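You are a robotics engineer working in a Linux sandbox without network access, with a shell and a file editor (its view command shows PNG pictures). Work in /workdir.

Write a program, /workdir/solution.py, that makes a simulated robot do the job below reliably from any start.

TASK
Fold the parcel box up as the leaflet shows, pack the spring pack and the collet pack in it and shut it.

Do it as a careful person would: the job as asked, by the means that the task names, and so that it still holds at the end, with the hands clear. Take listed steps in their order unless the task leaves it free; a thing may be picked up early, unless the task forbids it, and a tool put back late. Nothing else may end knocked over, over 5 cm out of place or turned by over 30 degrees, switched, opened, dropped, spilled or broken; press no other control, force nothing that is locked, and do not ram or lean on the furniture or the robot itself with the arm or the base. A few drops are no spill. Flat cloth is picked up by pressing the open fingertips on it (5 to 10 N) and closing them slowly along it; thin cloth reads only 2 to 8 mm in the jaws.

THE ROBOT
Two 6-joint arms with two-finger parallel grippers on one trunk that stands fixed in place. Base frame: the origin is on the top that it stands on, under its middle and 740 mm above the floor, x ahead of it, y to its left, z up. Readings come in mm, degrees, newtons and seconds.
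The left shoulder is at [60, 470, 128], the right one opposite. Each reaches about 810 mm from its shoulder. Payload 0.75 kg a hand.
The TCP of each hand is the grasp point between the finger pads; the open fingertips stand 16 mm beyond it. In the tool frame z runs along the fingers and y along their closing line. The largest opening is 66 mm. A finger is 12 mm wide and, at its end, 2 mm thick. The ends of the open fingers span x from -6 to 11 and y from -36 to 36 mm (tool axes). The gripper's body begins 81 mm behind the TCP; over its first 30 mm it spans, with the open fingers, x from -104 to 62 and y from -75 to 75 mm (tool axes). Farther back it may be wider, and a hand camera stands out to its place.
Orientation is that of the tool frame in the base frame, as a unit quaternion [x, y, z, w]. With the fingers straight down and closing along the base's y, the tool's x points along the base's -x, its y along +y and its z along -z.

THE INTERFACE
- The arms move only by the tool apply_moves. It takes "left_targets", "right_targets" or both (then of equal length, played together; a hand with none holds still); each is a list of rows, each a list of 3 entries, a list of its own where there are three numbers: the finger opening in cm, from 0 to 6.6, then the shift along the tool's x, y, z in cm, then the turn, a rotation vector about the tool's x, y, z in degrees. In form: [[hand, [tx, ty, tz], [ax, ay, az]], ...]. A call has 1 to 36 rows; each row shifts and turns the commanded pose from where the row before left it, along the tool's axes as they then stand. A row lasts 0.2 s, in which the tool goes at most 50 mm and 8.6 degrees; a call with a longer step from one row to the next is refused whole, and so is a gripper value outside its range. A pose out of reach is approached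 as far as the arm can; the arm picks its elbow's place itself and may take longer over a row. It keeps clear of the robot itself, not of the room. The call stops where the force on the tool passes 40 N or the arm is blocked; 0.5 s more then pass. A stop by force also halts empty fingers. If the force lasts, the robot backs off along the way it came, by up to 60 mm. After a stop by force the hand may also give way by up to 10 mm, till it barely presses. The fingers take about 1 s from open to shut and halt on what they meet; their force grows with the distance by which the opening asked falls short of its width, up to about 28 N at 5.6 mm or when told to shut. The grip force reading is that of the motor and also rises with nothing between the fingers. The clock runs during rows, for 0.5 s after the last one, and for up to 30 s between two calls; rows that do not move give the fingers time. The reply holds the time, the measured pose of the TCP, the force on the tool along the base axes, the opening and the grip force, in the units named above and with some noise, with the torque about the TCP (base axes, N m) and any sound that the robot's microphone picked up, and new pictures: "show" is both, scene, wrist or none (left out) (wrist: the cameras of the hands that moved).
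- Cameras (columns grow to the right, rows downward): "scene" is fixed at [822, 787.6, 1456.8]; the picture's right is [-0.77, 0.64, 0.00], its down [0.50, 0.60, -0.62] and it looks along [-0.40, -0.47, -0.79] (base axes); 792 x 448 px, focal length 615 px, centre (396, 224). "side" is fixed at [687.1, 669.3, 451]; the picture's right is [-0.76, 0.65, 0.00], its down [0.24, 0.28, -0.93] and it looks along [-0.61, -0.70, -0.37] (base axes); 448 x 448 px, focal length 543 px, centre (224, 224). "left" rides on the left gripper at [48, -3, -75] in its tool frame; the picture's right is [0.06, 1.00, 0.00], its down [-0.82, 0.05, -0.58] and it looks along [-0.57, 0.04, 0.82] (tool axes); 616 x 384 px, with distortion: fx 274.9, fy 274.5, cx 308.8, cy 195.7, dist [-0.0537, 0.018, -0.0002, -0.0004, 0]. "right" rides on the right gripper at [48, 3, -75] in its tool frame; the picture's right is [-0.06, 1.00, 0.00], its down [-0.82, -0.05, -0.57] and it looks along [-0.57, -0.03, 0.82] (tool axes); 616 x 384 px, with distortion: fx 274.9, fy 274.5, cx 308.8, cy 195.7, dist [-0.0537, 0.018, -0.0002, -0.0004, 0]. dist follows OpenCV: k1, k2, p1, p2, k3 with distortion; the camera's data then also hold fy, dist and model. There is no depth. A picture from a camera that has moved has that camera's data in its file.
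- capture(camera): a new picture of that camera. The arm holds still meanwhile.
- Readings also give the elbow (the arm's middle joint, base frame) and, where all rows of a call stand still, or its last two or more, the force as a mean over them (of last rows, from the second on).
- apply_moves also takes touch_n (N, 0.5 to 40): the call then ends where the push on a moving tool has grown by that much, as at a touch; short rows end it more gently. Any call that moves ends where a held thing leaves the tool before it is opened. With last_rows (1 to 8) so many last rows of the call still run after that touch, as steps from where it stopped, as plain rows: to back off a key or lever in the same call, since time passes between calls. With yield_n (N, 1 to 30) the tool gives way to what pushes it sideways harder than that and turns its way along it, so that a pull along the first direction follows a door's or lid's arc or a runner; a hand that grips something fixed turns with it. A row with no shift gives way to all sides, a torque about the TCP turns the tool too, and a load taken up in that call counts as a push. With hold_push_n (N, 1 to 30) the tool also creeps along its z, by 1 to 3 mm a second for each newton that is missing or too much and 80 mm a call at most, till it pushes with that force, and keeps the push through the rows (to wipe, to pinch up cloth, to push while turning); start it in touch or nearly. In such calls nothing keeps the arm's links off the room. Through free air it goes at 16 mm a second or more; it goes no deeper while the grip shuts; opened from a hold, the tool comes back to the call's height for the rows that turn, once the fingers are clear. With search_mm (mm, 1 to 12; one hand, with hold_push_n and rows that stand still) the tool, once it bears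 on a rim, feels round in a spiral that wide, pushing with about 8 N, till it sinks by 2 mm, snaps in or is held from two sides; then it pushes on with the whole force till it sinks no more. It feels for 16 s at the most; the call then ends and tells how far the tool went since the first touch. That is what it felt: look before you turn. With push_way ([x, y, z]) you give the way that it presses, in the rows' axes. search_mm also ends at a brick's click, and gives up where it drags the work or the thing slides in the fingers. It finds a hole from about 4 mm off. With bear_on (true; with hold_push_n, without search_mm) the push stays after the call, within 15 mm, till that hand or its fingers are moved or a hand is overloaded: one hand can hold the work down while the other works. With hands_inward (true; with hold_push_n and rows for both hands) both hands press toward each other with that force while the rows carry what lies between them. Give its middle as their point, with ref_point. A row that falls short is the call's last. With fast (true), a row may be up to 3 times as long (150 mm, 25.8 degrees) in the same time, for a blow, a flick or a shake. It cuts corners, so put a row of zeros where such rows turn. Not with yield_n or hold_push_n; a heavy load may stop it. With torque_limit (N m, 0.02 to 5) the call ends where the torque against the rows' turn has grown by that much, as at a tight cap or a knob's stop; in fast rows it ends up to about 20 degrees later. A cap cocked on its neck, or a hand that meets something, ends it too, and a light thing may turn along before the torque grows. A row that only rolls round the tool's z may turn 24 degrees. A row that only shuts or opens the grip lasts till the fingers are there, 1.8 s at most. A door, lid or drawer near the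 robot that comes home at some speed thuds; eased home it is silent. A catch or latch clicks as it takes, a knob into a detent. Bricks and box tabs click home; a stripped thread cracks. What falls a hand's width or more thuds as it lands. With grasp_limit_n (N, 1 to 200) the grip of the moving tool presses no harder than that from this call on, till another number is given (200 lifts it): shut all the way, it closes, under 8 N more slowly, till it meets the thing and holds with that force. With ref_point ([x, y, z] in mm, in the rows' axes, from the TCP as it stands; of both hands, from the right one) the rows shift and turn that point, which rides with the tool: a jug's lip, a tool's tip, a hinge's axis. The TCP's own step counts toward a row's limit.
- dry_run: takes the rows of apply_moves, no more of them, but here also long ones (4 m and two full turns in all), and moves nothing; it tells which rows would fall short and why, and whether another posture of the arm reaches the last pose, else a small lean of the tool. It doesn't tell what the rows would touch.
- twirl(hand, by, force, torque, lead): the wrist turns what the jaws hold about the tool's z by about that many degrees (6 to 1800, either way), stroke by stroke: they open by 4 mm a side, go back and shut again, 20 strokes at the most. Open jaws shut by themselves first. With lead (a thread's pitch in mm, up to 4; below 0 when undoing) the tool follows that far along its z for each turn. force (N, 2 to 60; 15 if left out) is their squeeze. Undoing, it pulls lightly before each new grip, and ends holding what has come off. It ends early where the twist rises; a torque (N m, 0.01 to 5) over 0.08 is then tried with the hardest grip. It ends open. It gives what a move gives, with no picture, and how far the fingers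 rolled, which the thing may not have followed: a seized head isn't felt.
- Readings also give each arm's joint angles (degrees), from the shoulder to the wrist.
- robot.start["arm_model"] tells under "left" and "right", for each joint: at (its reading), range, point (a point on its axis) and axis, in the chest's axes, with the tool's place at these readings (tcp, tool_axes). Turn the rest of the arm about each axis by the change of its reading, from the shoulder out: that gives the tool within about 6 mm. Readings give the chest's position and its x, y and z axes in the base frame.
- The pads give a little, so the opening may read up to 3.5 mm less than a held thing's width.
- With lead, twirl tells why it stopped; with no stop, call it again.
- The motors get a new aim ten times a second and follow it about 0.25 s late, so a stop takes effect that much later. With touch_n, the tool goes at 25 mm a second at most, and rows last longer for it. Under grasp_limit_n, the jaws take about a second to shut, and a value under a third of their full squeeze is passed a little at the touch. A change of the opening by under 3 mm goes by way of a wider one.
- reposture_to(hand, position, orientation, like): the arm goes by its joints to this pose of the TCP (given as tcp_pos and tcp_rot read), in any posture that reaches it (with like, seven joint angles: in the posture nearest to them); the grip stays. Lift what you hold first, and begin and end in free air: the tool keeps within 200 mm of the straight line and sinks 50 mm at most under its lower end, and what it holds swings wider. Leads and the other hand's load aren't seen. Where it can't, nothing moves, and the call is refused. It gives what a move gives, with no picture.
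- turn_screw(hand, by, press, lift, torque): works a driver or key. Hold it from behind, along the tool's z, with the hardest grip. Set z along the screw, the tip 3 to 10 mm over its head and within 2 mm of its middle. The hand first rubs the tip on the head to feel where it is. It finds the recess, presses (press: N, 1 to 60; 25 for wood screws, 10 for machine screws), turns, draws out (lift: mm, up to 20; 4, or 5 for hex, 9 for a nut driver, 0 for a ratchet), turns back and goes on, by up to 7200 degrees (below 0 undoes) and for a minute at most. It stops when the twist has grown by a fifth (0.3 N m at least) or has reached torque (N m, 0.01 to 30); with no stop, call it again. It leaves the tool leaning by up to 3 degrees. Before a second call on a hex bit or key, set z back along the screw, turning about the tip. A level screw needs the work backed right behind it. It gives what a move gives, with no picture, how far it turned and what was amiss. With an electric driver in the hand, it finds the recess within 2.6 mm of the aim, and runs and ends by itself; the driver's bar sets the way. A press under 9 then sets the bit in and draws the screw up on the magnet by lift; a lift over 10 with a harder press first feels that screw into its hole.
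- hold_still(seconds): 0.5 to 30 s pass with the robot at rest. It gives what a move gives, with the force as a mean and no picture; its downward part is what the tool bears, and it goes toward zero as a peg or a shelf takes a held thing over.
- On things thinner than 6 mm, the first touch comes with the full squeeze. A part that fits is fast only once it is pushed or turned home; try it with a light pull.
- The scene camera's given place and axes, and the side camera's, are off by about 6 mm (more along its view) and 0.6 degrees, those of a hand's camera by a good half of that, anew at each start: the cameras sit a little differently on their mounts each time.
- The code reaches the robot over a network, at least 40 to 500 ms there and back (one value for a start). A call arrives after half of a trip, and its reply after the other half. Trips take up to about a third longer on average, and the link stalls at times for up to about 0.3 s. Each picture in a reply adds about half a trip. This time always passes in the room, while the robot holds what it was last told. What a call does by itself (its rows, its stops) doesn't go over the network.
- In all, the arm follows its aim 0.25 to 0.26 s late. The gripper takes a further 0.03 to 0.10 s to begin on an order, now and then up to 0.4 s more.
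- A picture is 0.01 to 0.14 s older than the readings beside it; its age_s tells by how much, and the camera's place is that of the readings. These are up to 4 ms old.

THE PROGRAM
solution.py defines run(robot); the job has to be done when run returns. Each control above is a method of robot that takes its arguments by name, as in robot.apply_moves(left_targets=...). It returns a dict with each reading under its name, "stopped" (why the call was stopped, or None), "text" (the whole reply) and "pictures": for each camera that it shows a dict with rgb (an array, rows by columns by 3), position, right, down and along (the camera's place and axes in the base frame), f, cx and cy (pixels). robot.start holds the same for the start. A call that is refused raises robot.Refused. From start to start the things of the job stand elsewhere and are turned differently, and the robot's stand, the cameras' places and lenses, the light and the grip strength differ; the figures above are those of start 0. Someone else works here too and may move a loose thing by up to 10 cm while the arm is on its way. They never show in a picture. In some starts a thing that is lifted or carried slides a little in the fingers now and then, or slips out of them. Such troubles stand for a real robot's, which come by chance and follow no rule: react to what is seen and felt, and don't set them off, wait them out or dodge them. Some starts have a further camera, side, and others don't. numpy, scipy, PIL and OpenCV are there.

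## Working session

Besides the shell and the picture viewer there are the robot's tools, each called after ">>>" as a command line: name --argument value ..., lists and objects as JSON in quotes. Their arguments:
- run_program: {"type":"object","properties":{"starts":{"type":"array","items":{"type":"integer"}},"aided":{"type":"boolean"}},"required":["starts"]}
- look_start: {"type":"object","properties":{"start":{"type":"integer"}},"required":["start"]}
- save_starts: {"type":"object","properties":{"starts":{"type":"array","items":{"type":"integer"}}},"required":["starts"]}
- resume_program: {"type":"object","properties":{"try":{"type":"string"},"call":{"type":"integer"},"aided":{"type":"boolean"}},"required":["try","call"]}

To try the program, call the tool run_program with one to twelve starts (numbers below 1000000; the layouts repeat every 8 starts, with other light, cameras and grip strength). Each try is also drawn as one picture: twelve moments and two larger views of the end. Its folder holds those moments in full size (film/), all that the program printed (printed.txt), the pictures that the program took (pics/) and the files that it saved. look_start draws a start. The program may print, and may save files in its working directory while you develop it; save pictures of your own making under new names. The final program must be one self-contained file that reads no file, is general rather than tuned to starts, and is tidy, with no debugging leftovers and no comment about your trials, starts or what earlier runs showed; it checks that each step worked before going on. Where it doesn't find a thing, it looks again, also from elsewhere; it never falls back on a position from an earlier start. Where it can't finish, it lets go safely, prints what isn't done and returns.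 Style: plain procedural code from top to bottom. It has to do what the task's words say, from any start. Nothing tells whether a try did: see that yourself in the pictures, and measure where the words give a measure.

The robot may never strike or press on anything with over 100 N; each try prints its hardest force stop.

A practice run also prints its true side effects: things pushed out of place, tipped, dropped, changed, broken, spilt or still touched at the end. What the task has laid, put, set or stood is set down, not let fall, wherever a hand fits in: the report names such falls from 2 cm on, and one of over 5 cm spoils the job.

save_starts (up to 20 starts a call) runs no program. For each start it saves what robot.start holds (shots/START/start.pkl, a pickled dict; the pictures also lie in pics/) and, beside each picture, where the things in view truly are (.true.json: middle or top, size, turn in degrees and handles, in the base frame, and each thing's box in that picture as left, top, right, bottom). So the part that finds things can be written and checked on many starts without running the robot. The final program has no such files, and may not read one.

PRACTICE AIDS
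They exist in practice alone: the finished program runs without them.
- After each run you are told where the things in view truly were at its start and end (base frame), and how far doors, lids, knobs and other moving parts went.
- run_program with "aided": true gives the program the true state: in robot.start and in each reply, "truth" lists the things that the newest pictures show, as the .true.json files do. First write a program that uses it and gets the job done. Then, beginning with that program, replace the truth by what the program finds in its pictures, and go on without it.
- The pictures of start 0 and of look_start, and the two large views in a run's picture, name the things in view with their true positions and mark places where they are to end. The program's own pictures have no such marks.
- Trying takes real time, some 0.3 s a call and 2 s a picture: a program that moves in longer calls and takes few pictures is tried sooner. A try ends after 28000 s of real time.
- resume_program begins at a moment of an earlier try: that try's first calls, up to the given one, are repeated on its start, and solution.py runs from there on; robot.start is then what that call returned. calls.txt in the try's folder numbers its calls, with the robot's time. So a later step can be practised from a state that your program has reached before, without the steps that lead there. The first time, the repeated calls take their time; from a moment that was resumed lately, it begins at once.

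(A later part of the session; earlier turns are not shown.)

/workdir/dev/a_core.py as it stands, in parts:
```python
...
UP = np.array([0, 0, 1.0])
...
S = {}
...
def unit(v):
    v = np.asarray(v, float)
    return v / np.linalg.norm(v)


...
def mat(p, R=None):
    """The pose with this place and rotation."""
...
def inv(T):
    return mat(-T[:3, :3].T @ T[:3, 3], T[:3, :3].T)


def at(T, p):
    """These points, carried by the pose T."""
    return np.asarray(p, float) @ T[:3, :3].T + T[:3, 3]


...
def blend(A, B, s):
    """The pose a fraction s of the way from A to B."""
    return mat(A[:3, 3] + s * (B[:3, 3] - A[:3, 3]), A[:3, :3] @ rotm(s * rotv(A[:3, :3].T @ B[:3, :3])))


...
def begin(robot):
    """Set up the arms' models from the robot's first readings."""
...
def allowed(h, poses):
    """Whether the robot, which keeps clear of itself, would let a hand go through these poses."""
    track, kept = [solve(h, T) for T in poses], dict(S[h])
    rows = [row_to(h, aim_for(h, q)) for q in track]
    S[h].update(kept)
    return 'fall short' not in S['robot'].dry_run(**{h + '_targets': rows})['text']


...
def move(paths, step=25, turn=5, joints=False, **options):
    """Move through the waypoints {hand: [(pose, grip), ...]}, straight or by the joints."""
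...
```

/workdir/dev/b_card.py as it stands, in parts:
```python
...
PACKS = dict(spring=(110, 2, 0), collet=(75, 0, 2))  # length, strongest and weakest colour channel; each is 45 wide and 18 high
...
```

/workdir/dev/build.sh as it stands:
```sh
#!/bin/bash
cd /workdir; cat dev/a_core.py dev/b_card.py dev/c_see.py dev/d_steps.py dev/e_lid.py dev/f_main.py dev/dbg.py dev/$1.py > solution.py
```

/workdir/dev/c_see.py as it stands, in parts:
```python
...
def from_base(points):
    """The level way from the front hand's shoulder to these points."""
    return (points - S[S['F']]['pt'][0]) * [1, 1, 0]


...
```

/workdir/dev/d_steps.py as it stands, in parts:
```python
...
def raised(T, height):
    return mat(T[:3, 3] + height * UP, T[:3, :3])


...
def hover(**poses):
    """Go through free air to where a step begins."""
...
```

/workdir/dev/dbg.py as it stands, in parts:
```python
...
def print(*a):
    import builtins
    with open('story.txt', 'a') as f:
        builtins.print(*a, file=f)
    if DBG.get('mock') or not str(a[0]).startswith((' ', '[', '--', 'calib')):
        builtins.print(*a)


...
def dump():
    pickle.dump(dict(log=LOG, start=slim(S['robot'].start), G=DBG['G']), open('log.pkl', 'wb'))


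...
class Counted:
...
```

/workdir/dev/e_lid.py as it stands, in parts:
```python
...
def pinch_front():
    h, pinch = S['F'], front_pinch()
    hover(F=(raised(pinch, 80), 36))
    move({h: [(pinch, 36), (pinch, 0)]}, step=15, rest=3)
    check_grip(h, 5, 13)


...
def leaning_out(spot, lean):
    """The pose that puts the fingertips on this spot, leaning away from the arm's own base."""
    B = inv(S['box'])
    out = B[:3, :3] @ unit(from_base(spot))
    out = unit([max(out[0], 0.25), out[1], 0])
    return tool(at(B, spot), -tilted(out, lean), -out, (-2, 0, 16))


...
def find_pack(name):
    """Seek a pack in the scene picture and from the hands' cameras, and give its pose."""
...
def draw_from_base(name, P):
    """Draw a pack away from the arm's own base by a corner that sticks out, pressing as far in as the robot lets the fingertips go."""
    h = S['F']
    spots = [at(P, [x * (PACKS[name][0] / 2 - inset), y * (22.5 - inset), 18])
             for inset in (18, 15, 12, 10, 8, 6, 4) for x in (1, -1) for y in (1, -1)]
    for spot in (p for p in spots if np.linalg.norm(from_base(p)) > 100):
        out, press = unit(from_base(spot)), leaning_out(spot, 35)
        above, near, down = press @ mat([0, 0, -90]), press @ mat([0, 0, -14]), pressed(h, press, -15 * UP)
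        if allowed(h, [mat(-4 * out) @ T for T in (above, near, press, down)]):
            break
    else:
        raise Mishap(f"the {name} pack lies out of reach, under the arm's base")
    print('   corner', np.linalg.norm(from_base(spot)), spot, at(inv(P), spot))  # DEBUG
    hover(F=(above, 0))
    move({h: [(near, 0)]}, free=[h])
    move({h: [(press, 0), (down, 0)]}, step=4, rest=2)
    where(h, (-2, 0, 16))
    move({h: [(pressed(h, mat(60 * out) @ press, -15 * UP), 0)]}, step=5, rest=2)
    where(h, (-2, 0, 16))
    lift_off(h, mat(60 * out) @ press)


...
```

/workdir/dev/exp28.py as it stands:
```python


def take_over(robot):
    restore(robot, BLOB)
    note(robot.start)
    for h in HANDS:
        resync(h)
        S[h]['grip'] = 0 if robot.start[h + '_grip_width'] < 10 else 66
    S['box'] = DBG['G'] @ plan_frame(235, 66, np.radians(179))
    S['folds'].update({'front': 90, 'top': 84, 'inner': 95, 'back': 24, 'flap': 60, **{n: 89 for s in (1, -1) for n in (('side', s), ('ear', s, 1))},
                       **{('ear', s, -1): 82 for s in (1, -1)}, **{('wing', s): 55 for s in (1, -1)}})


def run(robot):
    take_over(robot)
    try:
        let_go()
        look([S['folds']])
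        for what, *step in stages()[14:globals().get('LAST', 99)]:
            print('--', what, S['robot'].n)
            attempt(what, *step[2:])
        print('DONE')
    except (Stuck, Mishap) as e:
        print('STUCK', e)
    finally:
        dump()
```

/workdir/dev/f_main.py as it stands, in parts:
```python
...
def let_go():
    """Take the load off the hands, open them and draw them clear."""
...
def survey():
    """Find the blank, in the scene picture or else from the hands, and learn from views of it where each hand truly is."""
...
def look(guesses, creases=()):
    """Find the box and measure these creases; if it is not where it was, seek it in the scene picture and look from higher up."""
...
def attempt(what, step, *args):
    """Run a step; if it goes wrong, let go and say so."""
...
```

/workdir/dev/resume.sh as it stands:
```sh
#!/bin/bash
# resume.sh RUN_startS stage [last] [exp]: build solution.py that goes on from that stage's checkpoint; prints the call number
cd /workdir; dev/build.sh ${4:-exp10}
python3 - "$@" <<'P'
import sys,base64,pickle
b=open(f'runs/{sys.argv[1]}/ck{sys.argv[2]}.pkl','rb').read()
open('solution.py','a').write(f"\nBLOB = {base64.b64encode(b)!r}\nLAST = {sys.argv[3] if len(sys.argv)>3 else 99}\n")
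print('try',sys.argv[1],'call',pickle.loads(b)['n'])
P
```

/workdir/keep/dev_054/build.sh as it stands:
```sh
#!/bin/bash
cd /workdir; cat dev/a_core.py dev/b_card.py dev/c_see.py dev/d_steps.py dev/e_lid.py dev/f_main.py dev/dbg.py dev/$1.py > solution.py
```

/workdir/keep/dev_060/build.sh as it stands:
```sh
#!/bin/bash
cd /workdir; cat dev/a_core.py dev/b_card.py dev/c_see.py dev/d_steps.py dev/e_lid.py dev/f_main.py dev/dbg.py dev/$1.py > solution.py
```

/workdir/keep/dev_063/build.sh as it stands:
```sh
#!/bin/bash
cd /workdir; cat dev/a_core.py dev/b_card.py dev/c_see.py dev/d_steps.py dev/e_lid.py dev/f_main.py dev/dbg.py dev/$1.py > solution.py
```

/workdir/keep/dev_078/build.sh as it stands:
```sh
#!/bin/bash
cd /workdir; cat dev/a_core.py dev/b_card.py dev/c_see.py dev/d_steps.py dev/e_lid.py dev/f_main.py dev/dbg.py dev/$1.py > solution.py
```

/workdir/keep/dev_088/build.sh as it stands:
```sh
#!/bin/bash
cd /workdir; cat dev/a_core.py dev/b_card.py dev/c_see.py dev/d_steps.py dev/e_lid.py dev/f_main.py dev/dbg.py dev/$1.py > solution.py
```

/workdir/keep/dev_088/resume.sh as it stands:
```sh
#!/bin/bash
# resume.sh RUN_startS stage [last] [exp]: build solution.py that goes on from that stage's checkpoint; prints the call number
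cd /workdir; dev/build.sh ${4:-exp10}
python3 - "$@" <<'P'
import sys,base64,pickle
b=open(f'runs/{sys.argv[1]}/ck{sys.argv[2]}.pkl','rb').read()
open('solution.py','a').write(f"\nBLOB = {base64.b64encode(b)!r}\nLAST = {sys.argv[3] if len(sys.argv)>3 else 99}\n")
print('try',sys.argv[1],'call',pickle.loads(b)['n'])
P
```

>>> resume_program --try "088_start131" --call 291 --aided true

```text
start 131: the program ran to its end; ended at 1154 s after 112 calls; force stops 0; side effects: none; picture: runs/093_start131/film.png
truly, at the start (base frame, mm): parcel box middle [211.0, -2.0, 2.0], turned 173.0 degrees; spring pack middle [67.0, 313.0, 9.0], turned -155.0 degrees; parcel box inside top [210.0, -4.0, 3.0], turned 173.0 degrees; collet pack middle [200.0, 322.0, 9.0], turned -144.0 degrees; parcel box left lid wing middle [287.0, -258.0, 2.0], turned to 0.0 degrees (shut 90.0, open 0.0); parcel box lid flap middle [166.0, -354.0, 2.0], turned to 0.0 degrees (shut 90.0, open 0.0); parcel box inner wall middle [234.0, 179.0, 2.0], turned to -0.0 degrees (shut 90.0, open 0.0); parcel box wall top middle [230.0, 150.0, 2.0], turned to -0.0 degrees (shut 90.0, open 0.0); parcel box lid middle [180.0, -241.0, 2.0], turned to 0.0 degrees (shut 90.0, open 0.0); parcel box front wall middle [226.0, 120.0, 2.0], turned to -0.0 degrees (shut 90.0, open 0.0); parcel box left front ear middle [343.0, 105.0, 2.0], turned to -0.0 degrees (shut 90.0, open 0.0); parcel box left back ear middle [312.0, -138.0, 2.0], turned to 0.0 degrees (shut 90.0, open 0.0); parcel box right front ear middle [109.0, 134.0, 2.0], turned to -0.0 degrees (shut 90.0, open 0.0); parcel box back wall middle [195.0, -124.0, 2.0], turned to -0.0 degrees (shut 90.0, open 0.0); parcel box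 right lid wing middle [73.0, -231.0, 2.0], turned to 0.0 degrees (shut 90.0, open 0.0)
truly, at the end (base frame, mm): parcel box middle [235.0, 66.0, 2.0], turned 179.0 degrees; spring pack middle [235.0, 33.0, 12.0], turned -180.0 degrees; parcel box inside top [235.0, 64.0, 3.0], turned 179.0 degrees; collet pack middle [236.0, 98.0, 12.0], turned 180.0 degrees; parcel box lid middle [231.0, -163.0, 60.0], turned to 0.3 degrees (shut 90.0, open 0.0); parcel box right back ear middle [170.0, -31.0, 29.0], turned to 81.3 degrees (shut 90.0, open 0.0); parcel box right side middle [143.0, 67.0, 28.0], turned to 88.8 degrees (shut 90.0, open 0.0); parcel box left lid wing middle [330.0, -161.0, 77.0], turned to 54.9 degrees (shut 90.0, open 0.0); parcel box lid flap middle [229.0, -249.0, 119.0], turned to 60.4 degrees (shut 90.0, open 0.0); parcel box wall top middle [237.0, 159.0, 55.0], turned to 84.2 degrees (shut 90.0, open 0.0); parcel box left back ear middle [297.0, -33.0, 29.0], turned to 81.3 degrees (shut 90.0, open 0.0); parcel box back wall middle [233.0, -55.0, 12.0], turned to 23.7 degrees (shut 90.0, open 0.0); parcel box left side middle [327.0, 64.0, 28.0], turned to 88.8 degrees (shut 90.0, open 0.0); parcel box right lid wing middle [132.0, -157.0, 77.0], turned to 55.0 degrees (shut 90.0, open 0.0); parcel box inner wall middle [237.0, 155.0, 29.0], turned to 95.0 degrees (shut 90.0, open 0.0); parcel box right front ear middle [175.0, 160.0, 29.0], turned to 89.8 degrees (shut 90.0, open 0.0)
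truly, parts that move: parcel box left lid wing turns from 90 (shut) to 0 (open) degrees: 0 at the start, 0 to 54.9 on the way, 54.9 at the end; parcel box lid flap turns from 90 (shut) to 0 (open) degrees: 0 at the start, 0 to 60.4 on the way, 60.4 at the end; parcel box inner wall turns from 90 (shut) to 0 (open) degrees: -0 at the start, -0 to 95 on the way, 95 at the end; parcel box wall top turns from 90 (shut) to 0 (open) degrees: -0 at the start, -0 to 84.2 on the way, 84.2 at the end; parcel box lid turns from 90 (shut) to 0 (open) degrees: 0 at the start, 0 to 0.3 on the way, 0.3 at the end; parcel box front wall turns from 90 (shut) to 0 (open) degrees: -0 at the start, -0 to 89.5 on the way, 89.5 at the end; parcel box left front ear turns from 90 (shut) to 0 (open) degrees: -0 at the start, -0 to 89.8 on the way, 89.8 at the end; parcel box left back ear turns from 90 (shut) to 0 (open) degrees: 0 at the start, 0 to 81.3 on the way, 81.3 at the end
ASTRAY left (np.float64(7.433090211991964), np.float64(1.5090876199923153))
Trouble with packing the spring pack: a pose was out of reach.
ASTRAY left (np.float64(6.779839812592515), np.float64(1.184462591513708))
DONE
```

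```bash
cd /workdir; cat $(ls -d runs/*_start131 | tail -1)/story.txt | cut -c1-220
```

```text
ASTRAY left (np.float64(7.433090211991964), np.float64(1.5090876199923153))
[11] t=901 look q0.46 [227.3  65.5] err[ 0.5  0.2 -0.2] moved[ 0.3 -0.3  0.1] | back=24 e++=90 e+-=81 e-+=90 e--=81 flap=60 front=90 inner=95 top=84 w+=55 w-=55
-- packing the spring pack 21
  [16] collet clear 0.92 [190.4 321.6   0. ] 35 (array([191.8, 321.7,   9. ]), -144.0, 0)
  [21] spring clear 0.88 [100.6 388.7   0. ] 25 (array([101.8, 388.8,   9. ]), -156.0, 0)
   corner 108.39180659197568 [140.  398.9  18. ] [40.  -7.5 18. ]
 STOP None ["left hand out of reach, approached as far as the arm can: row 4 (row 4: the arm would meet the robot's body; short by 4.0 mm and 0.0 degrees)"]
Trouble with packing the spring pack: a pose was out of reach.
    in fill_box:1299 put_pack:1286 draw_from_base:1241 move:305 play:249
-- packing the collet pack 44
ASTRAY left (np.float64(6.779839812592515), np.float64(1.184462591513708))
  [36] collet clear 0.84 [190.4 321.6   0. ] 35 (array([191.8, 321.7,   9. ]), -144.0, 0)
  [41] spring clear 0.85 [100.6 388.7   0. ] 25 (array([101.8, 388.8,   9. ]), -156.0, 0)
   corner 106.50787507244426 [ 67.5 365.   18. ] [-40.   -7.5  18. ]
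      l at[-166.1  294.9   17.2] off[-0.9 -1.2  1.3] F[ 1.7 -2.6 12.9] g0.0
      l at[-159.8  239.1   17.4] off[-0.4  2.1  2.5] F[ 0.  10.1 11.9] g0.0
[48] t=1006 look q0.47 [227.4  65. ] err[ 0.6 -0.3 -0.2] moved[-0.5 -0.2  0.2] |
  [53] spring clear 0.88 [104.6 331.4   0. ] 25 (array([105.8, 331.8,   9. ]), -154.0, 0)
[60] t=1040 look q0.47 [227.4  65.1] err[ 0.6 -0.3 -0.2] moved[-0.6  0.3  0.2] |
  [65] spring clear 0.96 [ 28.  253.1   0. ] 25 (array([ 27.7, 253.9,   9. ]), -154.0, 0)
  [67] spring clear 1.08 [ 26.9 252.6   0. ] 25 (array([ 27.7, 253.9,   9. ]), -154.0, 0)
      l at[-201.4  184.3    3.1] off[ 0.1 -0.5  0.1] F[-0.3 -0.   5.5] g44.1
  [80] collet clear 0.88 [190.3 321.5   0. ] 35 (array([191.8, 321.7,   9. ]), -144.0, 0)
[87] t=1112 look q0.47 [227.2  65.2] err[ 0.4 -0.2 -0.2] moved[-0.6  0.3  0.2] |
  [92] collet clear 0.83 [207.6 311.2   0. ] 35 (array([207.7, 310.7,   9. ]), -144.0, 0)
  [94] collet clear 1.34 [206.5 310.5   0. ] 35 (array([207.7, 310.7,   9. ]), -144.0, 0)
      l at[-23.9 246.1   2.7] off[-0.8 -0.6 -0.3] F[ 0.5 -0.2  6.3] g44.2
  [104] collet clear 1.17 [227.9  98.2   3. ] 0 (array([227.5,  97.7,  12. ]), 180.0, 0)
  [106] spring clear 0.87 [225.5  33.3   3. ] 0 (array([226.5,  32.7,  12. ]), -180.0, 0)
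DONE
```

```bash
cd /workdir && python3 - <<'P'
p='dev/e_lid.py'; s=open(p).read()
s=s.replace("""    h = S['F']
    spots = [at(P, [x * (PACKS""","""    h = S['F']
    move({h: [(None, 0)]}, rest=2)
    spots = [at(P, [x * (PACKS""")
s=s.replace("mat(-4 * out) @ T","mat(-3 * out) @ T")
s=s.replace("""        if allowed(h, [mat(-3""","""        print('   ask', np.linalg.norm(from_base(spot)).round(1), at(inv(P), spot))  # DEBUG
        if allowed(h, [mat(-3""")
open(p,'w').write(s)
p='dev/a_core.py'; s=open(p).read()
s=s.replace('"""Whether the robot, which keeps clear of itself, would let a hand go through these poses."""','"""Whether the robot, which keeps clear of itself, would let a hand go through these poses with its fingers as they are."""')
open(p,'w').write(s)
s=open('dev/exp28.py').read()
s=s[:s.index('def run(robot)')]+'''def run(robot):
    take_over(robot)
    try:
        let_go()
        look([S['folds']])
        P = find_pack('spring')
        h = S['F']
        for grip in (66, 0):
            move({h: [(None, grip)]}, rest=3)
            for az in (-41, -85):
                out = np.array([np.cos(np.radians(az)), np.sin(np.radians(az)), 0])
                for r in range(98, 125, 2):
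                    press = leaning_out(S[h]['pt'][0] * [1, 1, 0] + r * out + 18 * UP, 35)
                    if allowed(h, [press @ mat([0, 0, -90]), press @ mat([0, 0, -14]), press]):
                        break
                print('grip', grip, 'az', az, 'limit', r)
        move({h: [(None, 66)]}, rest=3)
        attempt('drawing', draw_from_base, 'spring', P)
        P = find_pack('spring')
        print('DONE')
    except (Stuck, Mishap) as e:
        print('STUCK', e)
    finally:
        dump()
'''
open('dev/exp29.py','w').write(s)
P
dev/resume.sh 089_start131 14 16 exp29
```

```text
try 089_start131 call 11
```

>>> resume_program --try "088_start131" --call 291 --aided true

```text
start 131: the program ran to its end; ended at 955 s after 50 calls; force stops 0; side effects: none; picture: runs/094_start131/film.png
truly, at the start (base frame, mm): parcel box middle [211.0, -2.0, 2.0], turned 173.0 degrees; spring pack middle [67.0, 313.0, 9.0], turned -155.0 degrees; parcel box inside top [210.0, -4.0, 3.0], turned 173.0 degrees; collet pack middle [200.0, 322.0, 9.0], turned -144.0 degrees; parcel box left lid wing middle [287.0, -258.0, 2.0], turned to 0.0 degrees (shut 90.0, open 0.0); parcel box lid flap middle [166.0, -354.0, 2.0], turned to 0.0 degrees (shut 90.0, open 0.0); parcel box inner wall middle [234.0, 179.0, 2.0], turned to -0.0 degrees (shut 90.0, open 0.0); parcel box wall top middle [230.0, 150.0, 2.0], turned to -0.0 degrees (shut 90.0, open 0.0); parcel box lid middle [180.0, -241.0, 2.0], turned to 0.0 degrees (shut 90.0, open 0.0); parcel box front wall middle [226.0, 120.0, 2.0], turned to -0.0 degrees (shut 90.0, open 0.0); parcel box left front ear middle [343.0, 105.0, 2.0], turned to -0.0 degrees (shut 90.0, open 0.0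); parcel box left back ear middle [312.0, -138.0, 2.0], turned to 0.0 degrees (shut 90.0, open 0.0); parcel box right front ear middle [109.0, 134.0, 2.0], turned to -0.0 degrees (shut 90.0, open 0.0); parcel box back wall middle [195.0, -124.0, 2.0], turned to -0.0 degrees (shut 90.0, open 0.0); parcel box right lid wing middle [73.0, -231.0, 2.0], turned to 0.0 degrees (shut 90.0, open 0.0)
truly, at the end (base frame, mm): parcel box middle [235.0, 66.0, 2.0], turned 179.0 degrees; spring pack middle [111.0, 337.0, 9.0], turned -149.0 degrees; parcel box inside top [235.0, 64.0, 3.0], turned 179.0 degrees; collet pack middle [200.0, 322.0, 9.0], turned -144.0 degrees; parcel box lid middle [231.0, -163.0, 60.0], turned to 0.3 degrees (shut 90.0, open 0.0); parcel box left lid wing middle [330.0, -161.0, 77.0], turned to 54.9 degrees (shut 90.0, open 0.0); parcel box lid flap middle [229.0, -249.0, 119.0], turned to 60.4 degrees (shut 90.0, open 0.0); parcel box right lid wing middle [132.0, -157.0, 77.0], turned to 55.0 degrees (shut 90.0, open 0.0); parcel box back wall middle [233.0, -55.0, 12.0], turned to 23.7 degrees (shut 90.0, open 0.0); parcel box left back ear middle [297.0, -33.0, 29.0], turned to 81.3 degrees (shut 90.0, open 0.0); parcel box right back ear middle [170.0, -31.0, 29.0], turned to 81.3 degrees (shut 90.0, open 0.0); parcel box right front ear middle [175.0, 160.0, 29.0], turned to 89.8 degrees (shut 90.0, open 0.0); parcel box wall top middle [237.0, 159.0, 55.0], turned to 84.2 degrees (shut 90.0, open 0.0); parcel box front wall middle [237.0, 162.0, 28.0], turned to 89.5 degrees (shut 90.0, open 0.0); parcel box inner wall middle [237.0, 155.0, 29.0], turned to 95.0 degrees (shut 90.0, open 0.0); parcel box left side middle [327.0, 64.0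, 28.0], turned to 88.8 degrees (shut 90.0, open 0.0)
truly, parts that move: parcel box left lid wing turns from 90 (shut) to 0 (open) degrees: 0 at the start, 0 to 54.9 on the way, 54.9 at the end; parcel box lid flap turns from 90 (shut) to 0 (open) degrees: 0 at the start, 0 to 60.4 on the way, 60.4 at the end; parcel box inner wall turns from 90 (shut) to 0 (open) degrees: -0 at the start, -0 to 95 on the way, 95 at the end; parcel box wall top turns from 90 (shut) to 0 (open) degrees: -0 at the start, -0 to 84.2 on the way, 84.2 at the end; parcel box lid turns from 90 (shut) to 0 (open) degrees: 0 at the start, 0 to 0.3 on the way, 0.3 at the end; parcel box front wall turns from 90 (shut) to 0 (open) degrees: -0 at the start, -0 to 89.5 on the way, 89.5 at the end; parcel box left front ear turns from 90 (shut) to 0 (open) degrees: -0 at the start, -0 to 89.8 on the way, 89.8 at the end; parcel box left back ear turns from 90 (shut) to 0 (open) degrees: 0 at the start, 0 to 81.3 on the way, 81.3 at the end
ASTRAY left (np.float64(6.301594364690993), np.float64(1.3045425811735616))
grip 66 az -41 limit 104
grip 66 az -85 limit 100
grip 0 az -41 limit 112
grip 0 az -85 limit 102
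DONE
```

```bash
cd /workdir; cat $(ls -d runs/*_start131 | tail -1)/story.txt | cut -c1-220; cat dev/exp25.py
```

```text
ASTRAY left (np.float64(6.301594364690993), np.float64(1.3045425811735616))
[11] t=901 look q0.47 [227.5  65.5] err[ 0.6  0.1 -0.2] moved[ 0.3 -0.3  0.1] | back=24 e++=90 e+-=81 e-+=90 e--=81 flap=60 front=90 inner=95 top=84 w+=55 w-=55
  [16] spring clear 0.88 [100.2 388.3   0. ] 25 (array([101.8, 388.8,   9. ]), -156.0, 0)
grip 66 az -41 limit 104
grip 66 az -85 limit 100
grip 0 az -41 limit 112
grip 0 az -85 limit 102
   ask 104.5 [37.  -4.5 18. ]
   ask 103.1 [-37.   -4.5  18. ]
   ask 108.4 [40.  -7.5 18. ]
   ask 106.9 [-40.   -7.5  18. ]
   corner 106.92122468379243 [ 67.1 364.6  18. ] [-40.   -7.5  18. ]
      l at[-166.5  294.7   17.2] off[-0.6 -0.9  1.3] F[ 0.6 -2.9 15.1] g0.1
      l at[-160.4  239.5   17.4] off[-0.   3.   2.5] F[-0.5  9.9 12.7] g0.1
  [30] spring clear 0.86 [102.4 336.7   0. ] 30 (array([102.8, 336.8,   9. ]), -149.0, 0)
DONE


def shove(name):
    h = S['F']
    P, _ = find_pack(name)
    out = unit(off_base(P[:3, 3]))
    foot = P[:3, 3] - off_base(P[:3, 3])
    a, b = leaning_out(P[:3, 3] + 62 * out + 7 * UP, 35), leaning_out(foot + 116 * out + 7 * UP, 35)
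    hover(F=(raised(a, 80), 24))
    move({h: [(raised(a, 20), 24)]}, free=[h])
    move({h: [(a, 24), (b, 24)]}, step=8)
    move({h: [(blend(b, a, 0.3), 24), (raised(blend(b, a, 0.3), 80), 24)]})


def run(robot):
    try:
        begin(Counted(robot))
        survey()
        look([S['folds']])
        attempt('shove', shove, 'spring' if S['F'] == 'left' else 'collet')
        for i, (what, *step) in list(enumerate(stages()))[14:16]:
            print('--', i, what, S['robot'].n)
            secure(what, *step)
        print('DONE')
    except (Stuck, Mishap) as e:
        print('STUCK', e)
    finally:
        dump()
```

```bash
cd /workdir && cat > dev/exp30.py <<'P'


def shove(name):
    h = S['F']
    P = find_pack(name)
    out = unit(from_base(P[:3, 3]))
    foot = P[:3, 3] - from_base(P[:3, 3])
    a, b = leaning_out(P[:3, 3] + 62 * out + 7 * UP, 35), leaning_out(foot + 118 * out + 7 * UP, 35)
    hover(F=(raised(a, 80), 24))
    move({h: [(raised(a, 20), 24)]}, free=[h])
    move({h: [(a, 24), (b, 24)]}, step=8)
    move({h: [(blend(b, a, 0.3), 24), (raised(blend(b, a, 0.3), 80), 24)]})


def run(robot):
    try:
        begin(Counted(robot))
        survey()
        look([S['folds']])
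        name = 'spring' if S['F'] == 'left' else 'collet'
        attempt('shove', shove, name)
        attempt('packing', fill_box, name) or attempt('packing', fill_box, name)
        print('DONE')
    except (Stuck, Mishap) as e:
        print('STUCK', e)
    finally:
        dump()
P
dev/build.sh exp30; rm -rf keep/dev_095; cp -r dev keep/dev_095
```

```text
(no output)
```

>>> run_program --starts '[137,140,141,143]' --aided true

```text
start 137: the program ran to its end; ended at 198 s after 75 calls; force stops 0; side effects: none; picture: runs/095_start137/film.png
truly, at the start (base frame, mm): parcel box middle [255.0, -3.0, 2.0], turned -167.0 degrees; spring pack middle [13.0, 286.0, 9.0], turned 165.0 degrees; parcel box inside top [255.0, -5.0, 3.0], turned -167.0 degrees; collet pack middle [231.0, 302.0, 9.0], turned -177.0 degrees; parcel box lid flap middle [337.0, -348.0, 2.0], turned to 0.0 degrees (shut 90.0, open 0.0); parcel box lid middle [311.0, -238.0, 2.0], turned to 0.0 degrees (shut 90.0, open 0.0); parcel box left lid wing middle [417.0, -216.0, 2.0], turned to 0.0 degrees (shut 90.0, open 0.0); parcel box right lid wing middle [207.0, -266.0, 2.0], turned to 0.0 degrees (shut 90.0, open 0.0); parcel box inner wall middle [212.0, 174.0, 2.0], turned to -0.0 degrees (shut 90.0, open 0.0); parcel box back wall middle [283.0, -123.0, 2.0], turned to -0.0 degrees (shut 90.0, open 0.0); parcel box wall top middle [219.0, 146.0, 2.0], turned to -0.0 degrees (shut 90.0, open 0.0); parcel box left back ear middle [398.0, -95.0, 2.0], turned to 0.0 degrees (shut 90.0, open 0.0); parcel box left front ear middle [341.0, 144.0, 2.0], turned to -0.0 degrees (shut 90.0, open 0.0); parcel box front wall middle [226.0, 117.0, 2.0], turned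 to -0.0 degrees (shut 90.0, open 0.0); parcel box right back ear middle [169.0, -150.0, 2.0], turned to 0.0 degrees (shut 90.0, open 0.0)
truly, at the end (base frame, mm): parcel box middle [255.0, -3.0, 2.0], turned -167.0 degrees; spring pack middle [263.0, -35.0, 12.0], turned -166.0 degrees; parcel box inside top [255.0, -5.0, 3.0], turned -167.0 degrees; collet pack middle [231.0, 302.0, 9.0], turned -177.0 degrees; parcel box back wall middle [283.0, -123.0, 2.0], turned to 0.0 degrees (shut 90.0, open 0.0); parcel box right side middle [140.0, -31.0, 2.0], turned to 0.0 degrees (shut 90.0, open 0.0); parcel box right back ear middle [169.0, -150.0, 2.0], turned to 0.0 degrees (shut 90.0, open 0.0); parcel box lid middle [311.0, -238.0, 2.0], turned to -0.0 degrees (shut 90.0, open 0.0); parcel box left side middle [370.0, 24.0, 2.0], turned to 0.0 degrees (shut 90.0, open 0.0); parcel box left lid wing middle [417.0, -216.0, 2.0], turned to 0.0 degrees (shut 90.0, open 0.0); parcel box front wall middle [226.0, 117.0, 2.0], turned to -0.0 degrees (shut 90.0, open 0.0); parcel box left back ear middle [398.0, -95.0, 2.0], turned to 0.0 degrees (shut 90.0, open 0.0); parcel box right front ear middle [111.0, 89.0, 2.0], turned to -0.0 degrees (shut 90.0, open 0.0); parcel box right lid wing middle [207.0, -266.0, 2.0], turned to 0.0 degrees (shut 90.0, open 0.0); parcel box wall top middle [219.0, 146.0, 2.0], turned to -0.0 degrees (shut 90.0, open 0.0); parcel box lid flap middle [337.0, -348.0, 2.0], turned to 0.0 degrees (shut 90.0, open 0.0)
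truly, parts that move: parcel box lid flap turns from 90 (shut) to 0 (open) degrees: 0 at the start, 0 to 0 on the way, 0 at the end; parcel box lid turns from 90 (shut) to 0 (open) degrees: 0 at the start, 0 to 0 on the way, -0 at the end; parcel box left lid wing turns from 90 (shut) to 0 (open) degrees: 0 at the start, 0 to 0 on the way, 0 at the end; parcel box right lid wing turns from 90 (shut) to 0 (open) degrees: 0 at the start, 0 to 0 on the way, 0 at the end; parcel box inner wall turns from 90 (shut) to 0 (open) degrees: -0 at the start, -0 to -0 on the way, -0 at the end; parcel box back wall turns from 90 (shut) to 0 (open) degrees: -0 at the start, -0 to -0 on the way, 0 at the end; parcel box wall top turns from 90 (shut) to 0 (open) degrees: -0 at the start, -0 to -0 on the way, -0 at the end; parcel box left back ear turns from 90 (shut) to 0 (open) degrees: 0 at the start, 0 to 0 on the way, 0 at the end
DONE

start 140: the program ran to its end; ended at 198 s after 76 calls; force stops 0; side effects: none; picture: runs/095_start140/film.png
truly, at the start (base frame, mm): parcel box middle [203.0, -36.0, 2.0], turned -164.0 degrees; spring pack middle [49.0, 296.0, 9.0], turned 148.0 degrees; parcel box inside top [203.0, -37.0, 3.0], turned -164.0 degrees; collet pack middle [267.0, 272.0, 9.0], turned 178.0 degrees; parcel box left side middle [316.0, -3.0, 2.0], turned to 0.0 degrees (shut 90.0, open 0.0); parcel box left front ear middle [282.0, 115.0, 2.0], turned to -0.0 degrees (shut 90.0, open 0.0); parcel box front wall middle [169.0, 83.0, 2.0], turned to -0.0 degrees (shut 90.0, open 0.0); parcel box left back ear middle [350.0, -120.0, 2.0], turned to 0.0 degrees (shut 90.0, open 0.0); parcel box wall top middle [160.0, 111.0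, 2.0], turned to -0.0 degrees (shut 90.0, open 0.0); parcel box back wall middle [237.0, -154.0, 2.0], turned to -0.0 degrees (shut 90.0, open 0.0); parcel box inner wall middle [152.0, 140.0, 2.0], turned to -0.0 degrees (shut 90.0, open 0.0); parcel box right side middle [89.0, -69.0, 2.0], turned to 0.0 degrees (shut 90.0, open 0.0); parcel box right front ear middle [55.0, 49.0, 2.0], turned to -0.0 degrees (shut 90.0, open 0.0); parcel box right back ear middle [124.0, -186.0, 2.0], turned to 0.0 degrees (shut 90.0, open 0.0); parcel box left lid wing middle [375.0, -241.0, 2.0], turned to 0.0 degrees (shut 90.0, open 0.0); parcel box lid middle [270.0, -267.0, 2.0], turned to -0.0 degrees (shut 90.0, open 0.0)
truly, at the end (base frame, mm): parcel box middle [203.0, -36.0, 2.0], turned -164.0 degrees; spring pack middle [134.0, 348.0, 9.0], turned 146.0 degrees; parcel box inside top [203.0, -37.0, 3.0], turned -164.0 degrees; collet pack middle [267.0, 272.0, 9.0], turned 178.0 degrees; parcel box lid middle [270.0, -267.0, 2.0], turned to -0.0 degrees (shut 90.0, open 0.0); parcel box back wall middle [237.0, -154.0, 2.0], turned to -0.0 degrees (shut 90.0, open 0.0); parcel box left lid wing middle [375.0, -241.0, 2.0], turned to 0.0 degrees (shut 90.0, open 0.0); parcel box left back ear middle [350.0, -120.0, 2.0], turned to 0.0 degrees (shut 90.0, open 0.0); parcel box right lid wing middle [168.0, -301.0, 2.0], turned to 0.0 degrees (shut 90.0, open 0.0); parcel box inner wall middle [152.0, 140.0, 2.0], turned to -0.0 degrees (shut 90.0, open 0.0); parcel box right back ear middle [124.0, -186.0, 2.0], turned to 0.0 degrees (shut 90.0, open 0.0); parcel box lid flap middle [302.0, -376.0, 2.0], turned to 0.0 degrees (shut 90.0, open 0.0); parcel box wall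 top middle [160.0, 111.0, 2.0], turned to -0.0 degrees (shut 90.0, open 0.0); parcel box front wall middle [169.0, 83.0, 2.0], turned to -0.0 degrees (shut 90.0, open 0.0); parcel box left front ear middle [282.0, 115.0, 2.0], turned to -0.0 degrees (shut 90.0, open 0.0); parcel box left side middle [316.0, -3.0, 2.0], turned to 0.0 degrees (shut 90.0, open 0.0)
truly, parts that move: parcel box left side turns from 90 (shut) to 0 (open) degrees: 0 at the start, 0 to 0 on the way, 0 at the end; parcel box left front ear turns from 90 (shut) to 0 (open) degrees: -0 at the start, -0 to -0 on the way, -0 at the end; parcel box front wall turns from 90 (shut) to 0 (open) degrees: -0 at the start, -0 to -0 on the way, -0 at the end; parcel box left back ear turns from 90 (shut) to 0 (open) degrees: 0 at the start, 0 to 0 on the way, 0 at the end; parcel box wall top turns from 90 (shut) to 0 (open) degrees: -0 at the start, -0 to -0 on the way, -0 at the end; parcel box back wall turns from 90 (shut) to 0 (open) degrees: -0 at the start, -0 to -0 on the way, -0 at the end; parcel box inner wall turns from 90 (shut) to 0 (open) degrees: -0 at the start, -0 to -0 on the way, -0 at the end; parcel box right side turns from 90 (shut) to 0 (open) degrees: 0 at the start, 0 to 0 on the way, 0 at the end
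Trouble with packing: the spring pack is not to be seen.
Trouble with packing: the spring pack is not to be seen.
DONE

start 141: the program ran to its end; ended at 218 s after 85 calls; force stops 0; side effects: none; picture: runs/095_start141/film.png
truly, at the start (base frame, mm): parcel box middle [212.0, 14.0, 2.0], turned -169.0 degrees; spring pack middle [4.0, 331.0, 9.0], turned 149.0 degrees; parcel box inside top [212.0, 12.0, 3.0], turned -169.0 degrees; collet pack middle [189.0, 345.0, 9.0], turned -164.0 degrees; parcel box lid flap middle [280.0, -334.0, 2.0], turned to 0.0 degrees (shut 90.0, open 0.0); parcel box left lid wing middle [364.0, -206.0, 2.0], turned to 0.0 degrees (shut 90.0, open 0.0); parcel box lid middle [258.0, -223.0, 2.0], turned to 0.0 degrees (shut 90.0, open 0.0); parcel box left front ear middle [304.0, 157.0, 2.0], turned to -0.0 degrees (shut 90.0, open 0.0); parcel box inner wall middle [177.0, 193.0, 2.0], turned to -0.0 degrees (shut 90.0, open 0.0); parcel box wall top middle [182.0, 164.0, 2.0], turned to -0.0 degrees (shut 90.0, open 0.0); parcel box right lid wing middle [153.0, -247.0, 2.0], turned to 0.0 degrees (shut 90.0, open 0.0); parcel box front wall middle [188.0, 135.0, 2.0], turned to -0.0 degrees (shut 90.0, open 0.0); parcel box left back ear middle [351.0, -84.0, 2.0], turned to 0.0 degrees (shut 90.0, open 0.0); parcel box back wall middle [235.0, -107.0, 2.0], turned to -0.0 degrees (shut 90.0, open 0.0)
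truly, at the end (base frame, mm): parcel box middle [212.0, 14.0, 2.0], turned -169.0 degrees; spring pack middle [220.0, -17.0, 12.0], turned -169.0 degrees; parcel box inside top [212.0, 12.0, 3.0], turned -169.0 degrees; collet pack middle [189.0, 345.0, 9.0], turned -164.0 degrees; parcel box back wall middle [235.0, -107.0, 2.0], turned to 0.0 degrees (shut 90.0, open 0.0); parcel box right side middle [96.0, -9.0, 2.0], turned to 0.0 degrees (shut 90.0, open 0.0); parcel box lid middle [258.0, -223.0, 2.0], turned to -0.0 degrees (shut 90.0, open 0.0); parcel box right back ear middle [119.0, -129.0, 2.0], turned to 0.0 degrees (shut 90.0, open 0.0); parcel box left side middle [328.0, 36.0, 2.0], turned to 0.0 degrees (shut 90.0, open 0.0); parcel box left lid wing middle [364.0, -206.0, 2.0], turned to 0.0 degrees (shut 90.0, open 0.0); parcel box front wall middle [188.0, 135.0, 2.0], turned to -0.0 degrees (shut 90.0, open 0.0); parcel box left back ear middle [351.0, -84.0, 2.0], turned to 0.0 degrees (shut 90.0, open 0.0); parcel box right lid wing middle [153.0, -247.0, 2.0], turned to 0.0 degrees (shut 90.0, open 0.0); parcel box right front ear middle [72.0, 111.0, 2.0], turned to 0.0 degrees (shut 90.0, open 0.0); parcel box wall top middle [182.0, 164.0, 2.0], turned to -0.0 degrees (shut 90.0, open 0.0); parcel box lid flap middle [280.0, -334.0, 2.0], turned to 0.0 degrees (shut 90.0, open 0.0)
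truly, parts that move: parcel box lid flap turns from 90 (shut) to 0 (open) degrees: 0 at the start, 0 to 0 on the way, 0 at the end; parcel box left lid wing turns from 90 (shut) to 0 (open) degrees: 0 at the start, 0 to 0 on the way, 0 at the end; parcel box lid turns from 90 (shut) to 0 (open) degrees: 0 at the start, 0 to 0 on the way, -0 at the end; parcel box left front ear turns from 90 (shut) to 0 (open) degrees: -0 at the start, -0 to -0 on the way, 0 at the end; parcel box inner wall turns from 90 (shut) to 0 (open) degrees: -0 at the start, -0 to -0 on the way, -0 at the end; parcel box wall top turns from 90 (shut) to 0 (open) degrees: -0 at the start, -0 to -0 on the way, -0 at the end; parcel box right lid wing turns from 90 (shut) to 0 (open) degrees: 0 at the start, 0 to 0 on the way, 0 at the end; parcel box front wall turns from 90 (shut) to 0 (open) degrees: -0 at the start, -0 to -0 on the way, -0 at the end
Trouble with shove: a pose was out of reach.
DONE

start 143: the program ran to its end; ended at 154 s after 70 calls; force stops 0; side effects: none; picture: runs/095_start143/film.png
truly, at the start (base frame, mm): parcel box middle [158.0, 7.0, 2.0], turned -3.0 degrees; spring pack middle [270.0, -292.0, 9.0], turned -15.0 degrees; parcel box inside top [158.0, 8.0, 3.0], turned -3.0 degrees; collet pack middle [34.0, -340.0, 9.0], turned 22.0 degrees; parcel box lid flap middle [174.0, 361.0, 2.0], turned to 0.0 degrees (shut 90.0, open 0.0); parcel box right lid wing middle [276.0, 246.0, 2.0], turned to 0.0 degrees (shut 90.0, open 0.0); parcel box lid middle [168.0, 248.0, 2.0], turned to 0.0 degrees (shut 90.0, open 0.0); parcel box right back ear middle [281.0, 124.0, 2.0], turned to 0.0 degrees (shut 90.0, open 0.0); parcel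 box right front ear middle [270.0, -121.0, 2.0], turned to -0.0 degrees (shut 90.0, open 0.0); parcel box inner wall middle [150.0, -176.0, 2.0], turned to -0.0 degrees (shut 90.0, open 0.0); parcel box left lid wing middle [61.0, 256.0, 2.0], turned to 0.0 degrees (shut 90.0, open 0.0)
truly, at the end (base frame, mm): parcel box middle [158.0, 7.0, 2.0], turned -3.0 degrees; spring pack middle [270.0, -292.0, 9.0], turned -15.0 degrees; parcel box inside top [158.0, 8.0, 3.0], turned -3.0 degrees; collet pack middle [39.0, -390.0, 9.0], turned -6.0 degrees; parcel box lid middle [168.0, 248.0, 2.0], turned to 0.0 degrees (shut 90.0, open 0.0); parcel box back wall middle [163.0, 130.0, 2.0], turned to -0.0 degrees (shut 90.0, open 0.0); parcel box right lid wing middle [276.0, 246.0, 2.0], turned to 0.0 degrees (shut 90.0, open 0.0); parcel box inner wall middle [150.0, -176.0, 2.0], turned to -0.0 degrees (shut 90.0, open 0.0); parcel box right back ear middle [281.0, 124.0, 2.0], turned to 0.0 degrees (shut 90.0, open 0.0); parcel box left lid wing middle [61.0, 256.0, 2.0], turned to 0.0 degrees (shut 90.0, open 0.0); parcel box wall top middle [151.0, -146.0, 2.0], turned to -0.0 degrees (shut 90.0, open 0.0); parcel box lid flap middle [174.0, 361.0, 2.0], turned to 0.0 degrees (shut 90.0, open 0.0); parcel box left back ear middle [45.0, 134.0, 2.0], turned to 0.0 degrees (shut 90.0, open 0.0); parcel box left front ear middle [34.0, -111.0, 2.0], turned to -0.0 degrees (shut 90.0, open 0.0); parcel box front wall middle [152.0, -117.0, 2.0], turned to -0.0 degrees (shut 90.0, open 0.0); parcel box right side middle [276.0, 1.0, 2.0], turned to 0.0 degrees (shut 90.0, open 0.0)
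truly, parts that move: parcel box lid flap turns from 90 (shut) to 0 (open) degrees: 0 at the start, 0 to 0 on the way, 0 at the end; parcel box right lid wing turns from 90 (shut) to 0 (open) degrees: 0 at the start, 0 to 0 on the way, 0 at the end; parcel box lid turns from 90 (shut) to 0 (open) degrees: 0 at the start, 0 to 0 on the way, 0 at the end; parcel box right back ear turns from 90 (shut) to 0 (open) degrees: 0 at the start, 0 to 0 on the way, 0 at the end; parcel box right front ear turns from 90 (shut) to 0 (open) degrees: -0 at the start, -0 to -0 on the way, -0 at the end; parcel box inner wall turns from 90 (shut) to 0 (open) degrees: -0 at the start, -0 to -0 on the way, -0 at the end; parcel box left lid wing turns from 90 (shut) to 0 (open) degrees: 0 at the start, 0 to 0 on the way, 0 at the end; parcel box back wall turns from 90 (shut) to 0 (open) degrees: -0 at the start, -0 to -0 on the way, -0 at the end
Trouble with packing: the collet pack lies out of reach, under the arm's base.
Trouble with packing: the collet pack lies out of reach, under the arm's base.
DONE
```

```bash
cd /workdir; for d in runs/095_*; do echo == $d; grep -v "ask\|look q" $d/story.txt | cut -c1-200; done
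```

```text
== runs/095_start137
calibrated 7 [250.   -1.6] [-0.4  0.1  0.7  0.7  0.8 -2.8] [-0.8  0.  -0.2  3.4  1.3 -0.3]
  [16] spring clear 1.00 [  7.6 286.3   0. ] 165 (array([  7.2, 286.3,   9. ]), 165.0, 0)
  [25] collet clear 1.05 [224.7 303.8   0. ] 2 (array([225.1, 303.2,   9. ]), -177.0, 0)
  [36] spring clear 0.63 [  7.4 380.8   0. ] 25 (array([  7.8, 380.4,   9. ]), -155.0, 0)
   corner 139.0338309299998 [-24.3 361.   18. ] [-37.   -4.5  18. ]
      l at[-180.4  415.7   17. ] off[-2.3 -1.7  1.6] F[ 0.3 -1.2 19. ] g0.2
      l at[-223.4  381.3   17. ] off[0.4 1.5 2.9] F[ 7.5  9.2 16.8] g0.2
  [49] spring clear 1.09 [-28.9 335.4   0. ] 25 (array([-28. , 336.2,   9. ]), -155.0, 0)
  [61] spring clear 1.14 [ 19.3 258.    0. ] 25 (array([ 19.3, 258.4,   9. ]), -155.0, 0)
  [63] spring clear 1.21 [ 18.2 257.5   0. ] 25 (array([ 19.3, 258.4,   9. ]), -155.0, 0)
      l at[-161.1  307.4    1.3] off[ 0.2  0.2 -1.7] F[ 0.2 -0.3  5.7] g44.3
  [73] spring clear 0.96 [257.8 -33.8   3. ] 12 (array([258.5, -33.7,  12. ]), -166.0, 0)
DONE
== runs/095_start140
calibrated 7 [201.6 -38. ] [-1.6  0.5 -0.8  3.5  3.2 -0.3] [ 1.5  0.4 -0.4 -3.  -0.9 -1.2]
  [16] spring clear 0.82 [ 43.5 292.4   0. ] 150 (array([ 44.4, 292.1,   9. ]), 148.0, 0)
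  [25] collet clear 0.74 [261.6 270.6   0. ] 0 (array([262.7, 270.3,   9. ]), 178.0, 0)
Trouble with packing: the spring pack is not to be seen.
    in fill_box:1301 put_pack:1283 find_pack:1192
  [53] collet clear 0.74 [262.8 270.6   0. ] 0 (array([262.7, 270.3,   9. ]), 178.0, 0)
Trouble with packing: the spring pack is not to be seen.
    in fill_box:1301 put_pack:1283 find_pack:1192
DONE
== runs/095_start141
calibrated 7 [205.9  11.4] [-0.   0.7  0.   0.5  1.3 -0.5] [ 0.7  0.   0.4 -2.2  0.7 -3.9]
  [16] spring clear 0.21 [ -1.  328.7   0. ] 148 (array([ -2.1, 328.1,   9. ]), 149.0, 0)
  [18] spring clear 0.93 [ -2.8 329.7   0. ] 150 (array([ -2.1, 328.1,   9. ]), 149.0, 0)
 STOP None ["left hand out of reach, approached as far as the arm can: row 16 (row 16: the arm would meet the robot's body; short by 7.0 mm and 0.0 degrees)"]
Trouble with shove: a pose was out of reach.
    in shove:1749 move:305 play:249
  [34] collet clear 1.22 [183.3 342.7   0. ] 18 (array([182.9, 342.4,   9. ]), -164.0, 0)
  [39] spring clear 1.07 [ 23.9 385.7   0. ] 150 (array([ 23.8, 386.2,   9. ]), 149.0, 0)
   corner 114.16264521197564 [ 55.9 355.1  18. ] [-43.   10.5  18. ]
      l at[-81.  364.4  17.8] off[-0.2 -1.3  2. ] F[ 1.1 -3.6 15.8] g0.1
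      l at[-93.4 310.3  17.7] off[0.5 2.6 2.9] F[ 2.6  9.4 11.1] g0.1
  [52] spring clear 0.22 [ 23.  330.5   0. ] 148 (array([ 21.9, 329.2,   9. ]), 148.0, 0)
  [54] spring clear 1.04 [ 22.5 330.8   0. ] 148 (array([ 21.9, 329.2,   9. ]), 148.0, 0)
  [66] spring clear 0.22 [ 23.3 251.6   0. ] 148 (array([ 23. , 251.2,   9. ]), 148.0, 0)
  [68] spring clear 1.01 [ 22.9 252.1   0. ] 148 (array([ 23. , 251.2,   9. ]), 148.0, 0)
  [70] spring clear 1.03 [ 22.9 252.1   0. ] 148 (array([ 23. , 251.2,   9. ]), 148.0, 0)
      l at[-130.7  269.3    2.2] off[ 0.9  0.5 -0.8] F[1.2 2.2 8.8] g44.2
  [80] spring clear 1.03 [213.5 -19.    3. ] 10 (array([214.3, -19.6,  12. ]), -169.0, 0)
DONE
== runs/095_start143
calibrated 7 [155.2   9.6] [ 0.6 -0.3  0.4 -2.2  0.2  1.8] [-0.9  0.6 -0.3  2.8  1.2  3.9]
  [16] collet clear 1.20 [  31.4 -337.1    0. ] 23 (array([  31.7, -337.3,    9. ]), 22.0, 0)
  [25] spring clear 1.01 [ 266.5 -289.9    0. ] 165 (array([ 267.6, -289.2,    9. ]), -15.0, 0)
  [30] collet clear 0.74 [  35.8 -387.1    0. ] 175 (array([  36.7, -387.3,    9. ]), -6.0, 0)
Trouble with packing: the collet pack lies out of reach, under the arm's base.
    in fill_box:1301 put_pack:1288 draw_from_base:1240
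  [44] spring clear 1.04 [ 266.8 -288.7    0. ] 165 (array([ 267.6, -289.2,    9. ]), -15.0, 0)
  [49] collet clear 0.77 [  35.6 -387.5    0. ] 175 (array([  36.7, -387.3,    9. ]), -6.0, 0)
Trouble with packing: the collet pack lies out of reach, under the arm's base.
    in fill_box:1301 put_pack:1288 draw_from_base:1240
DONE
```

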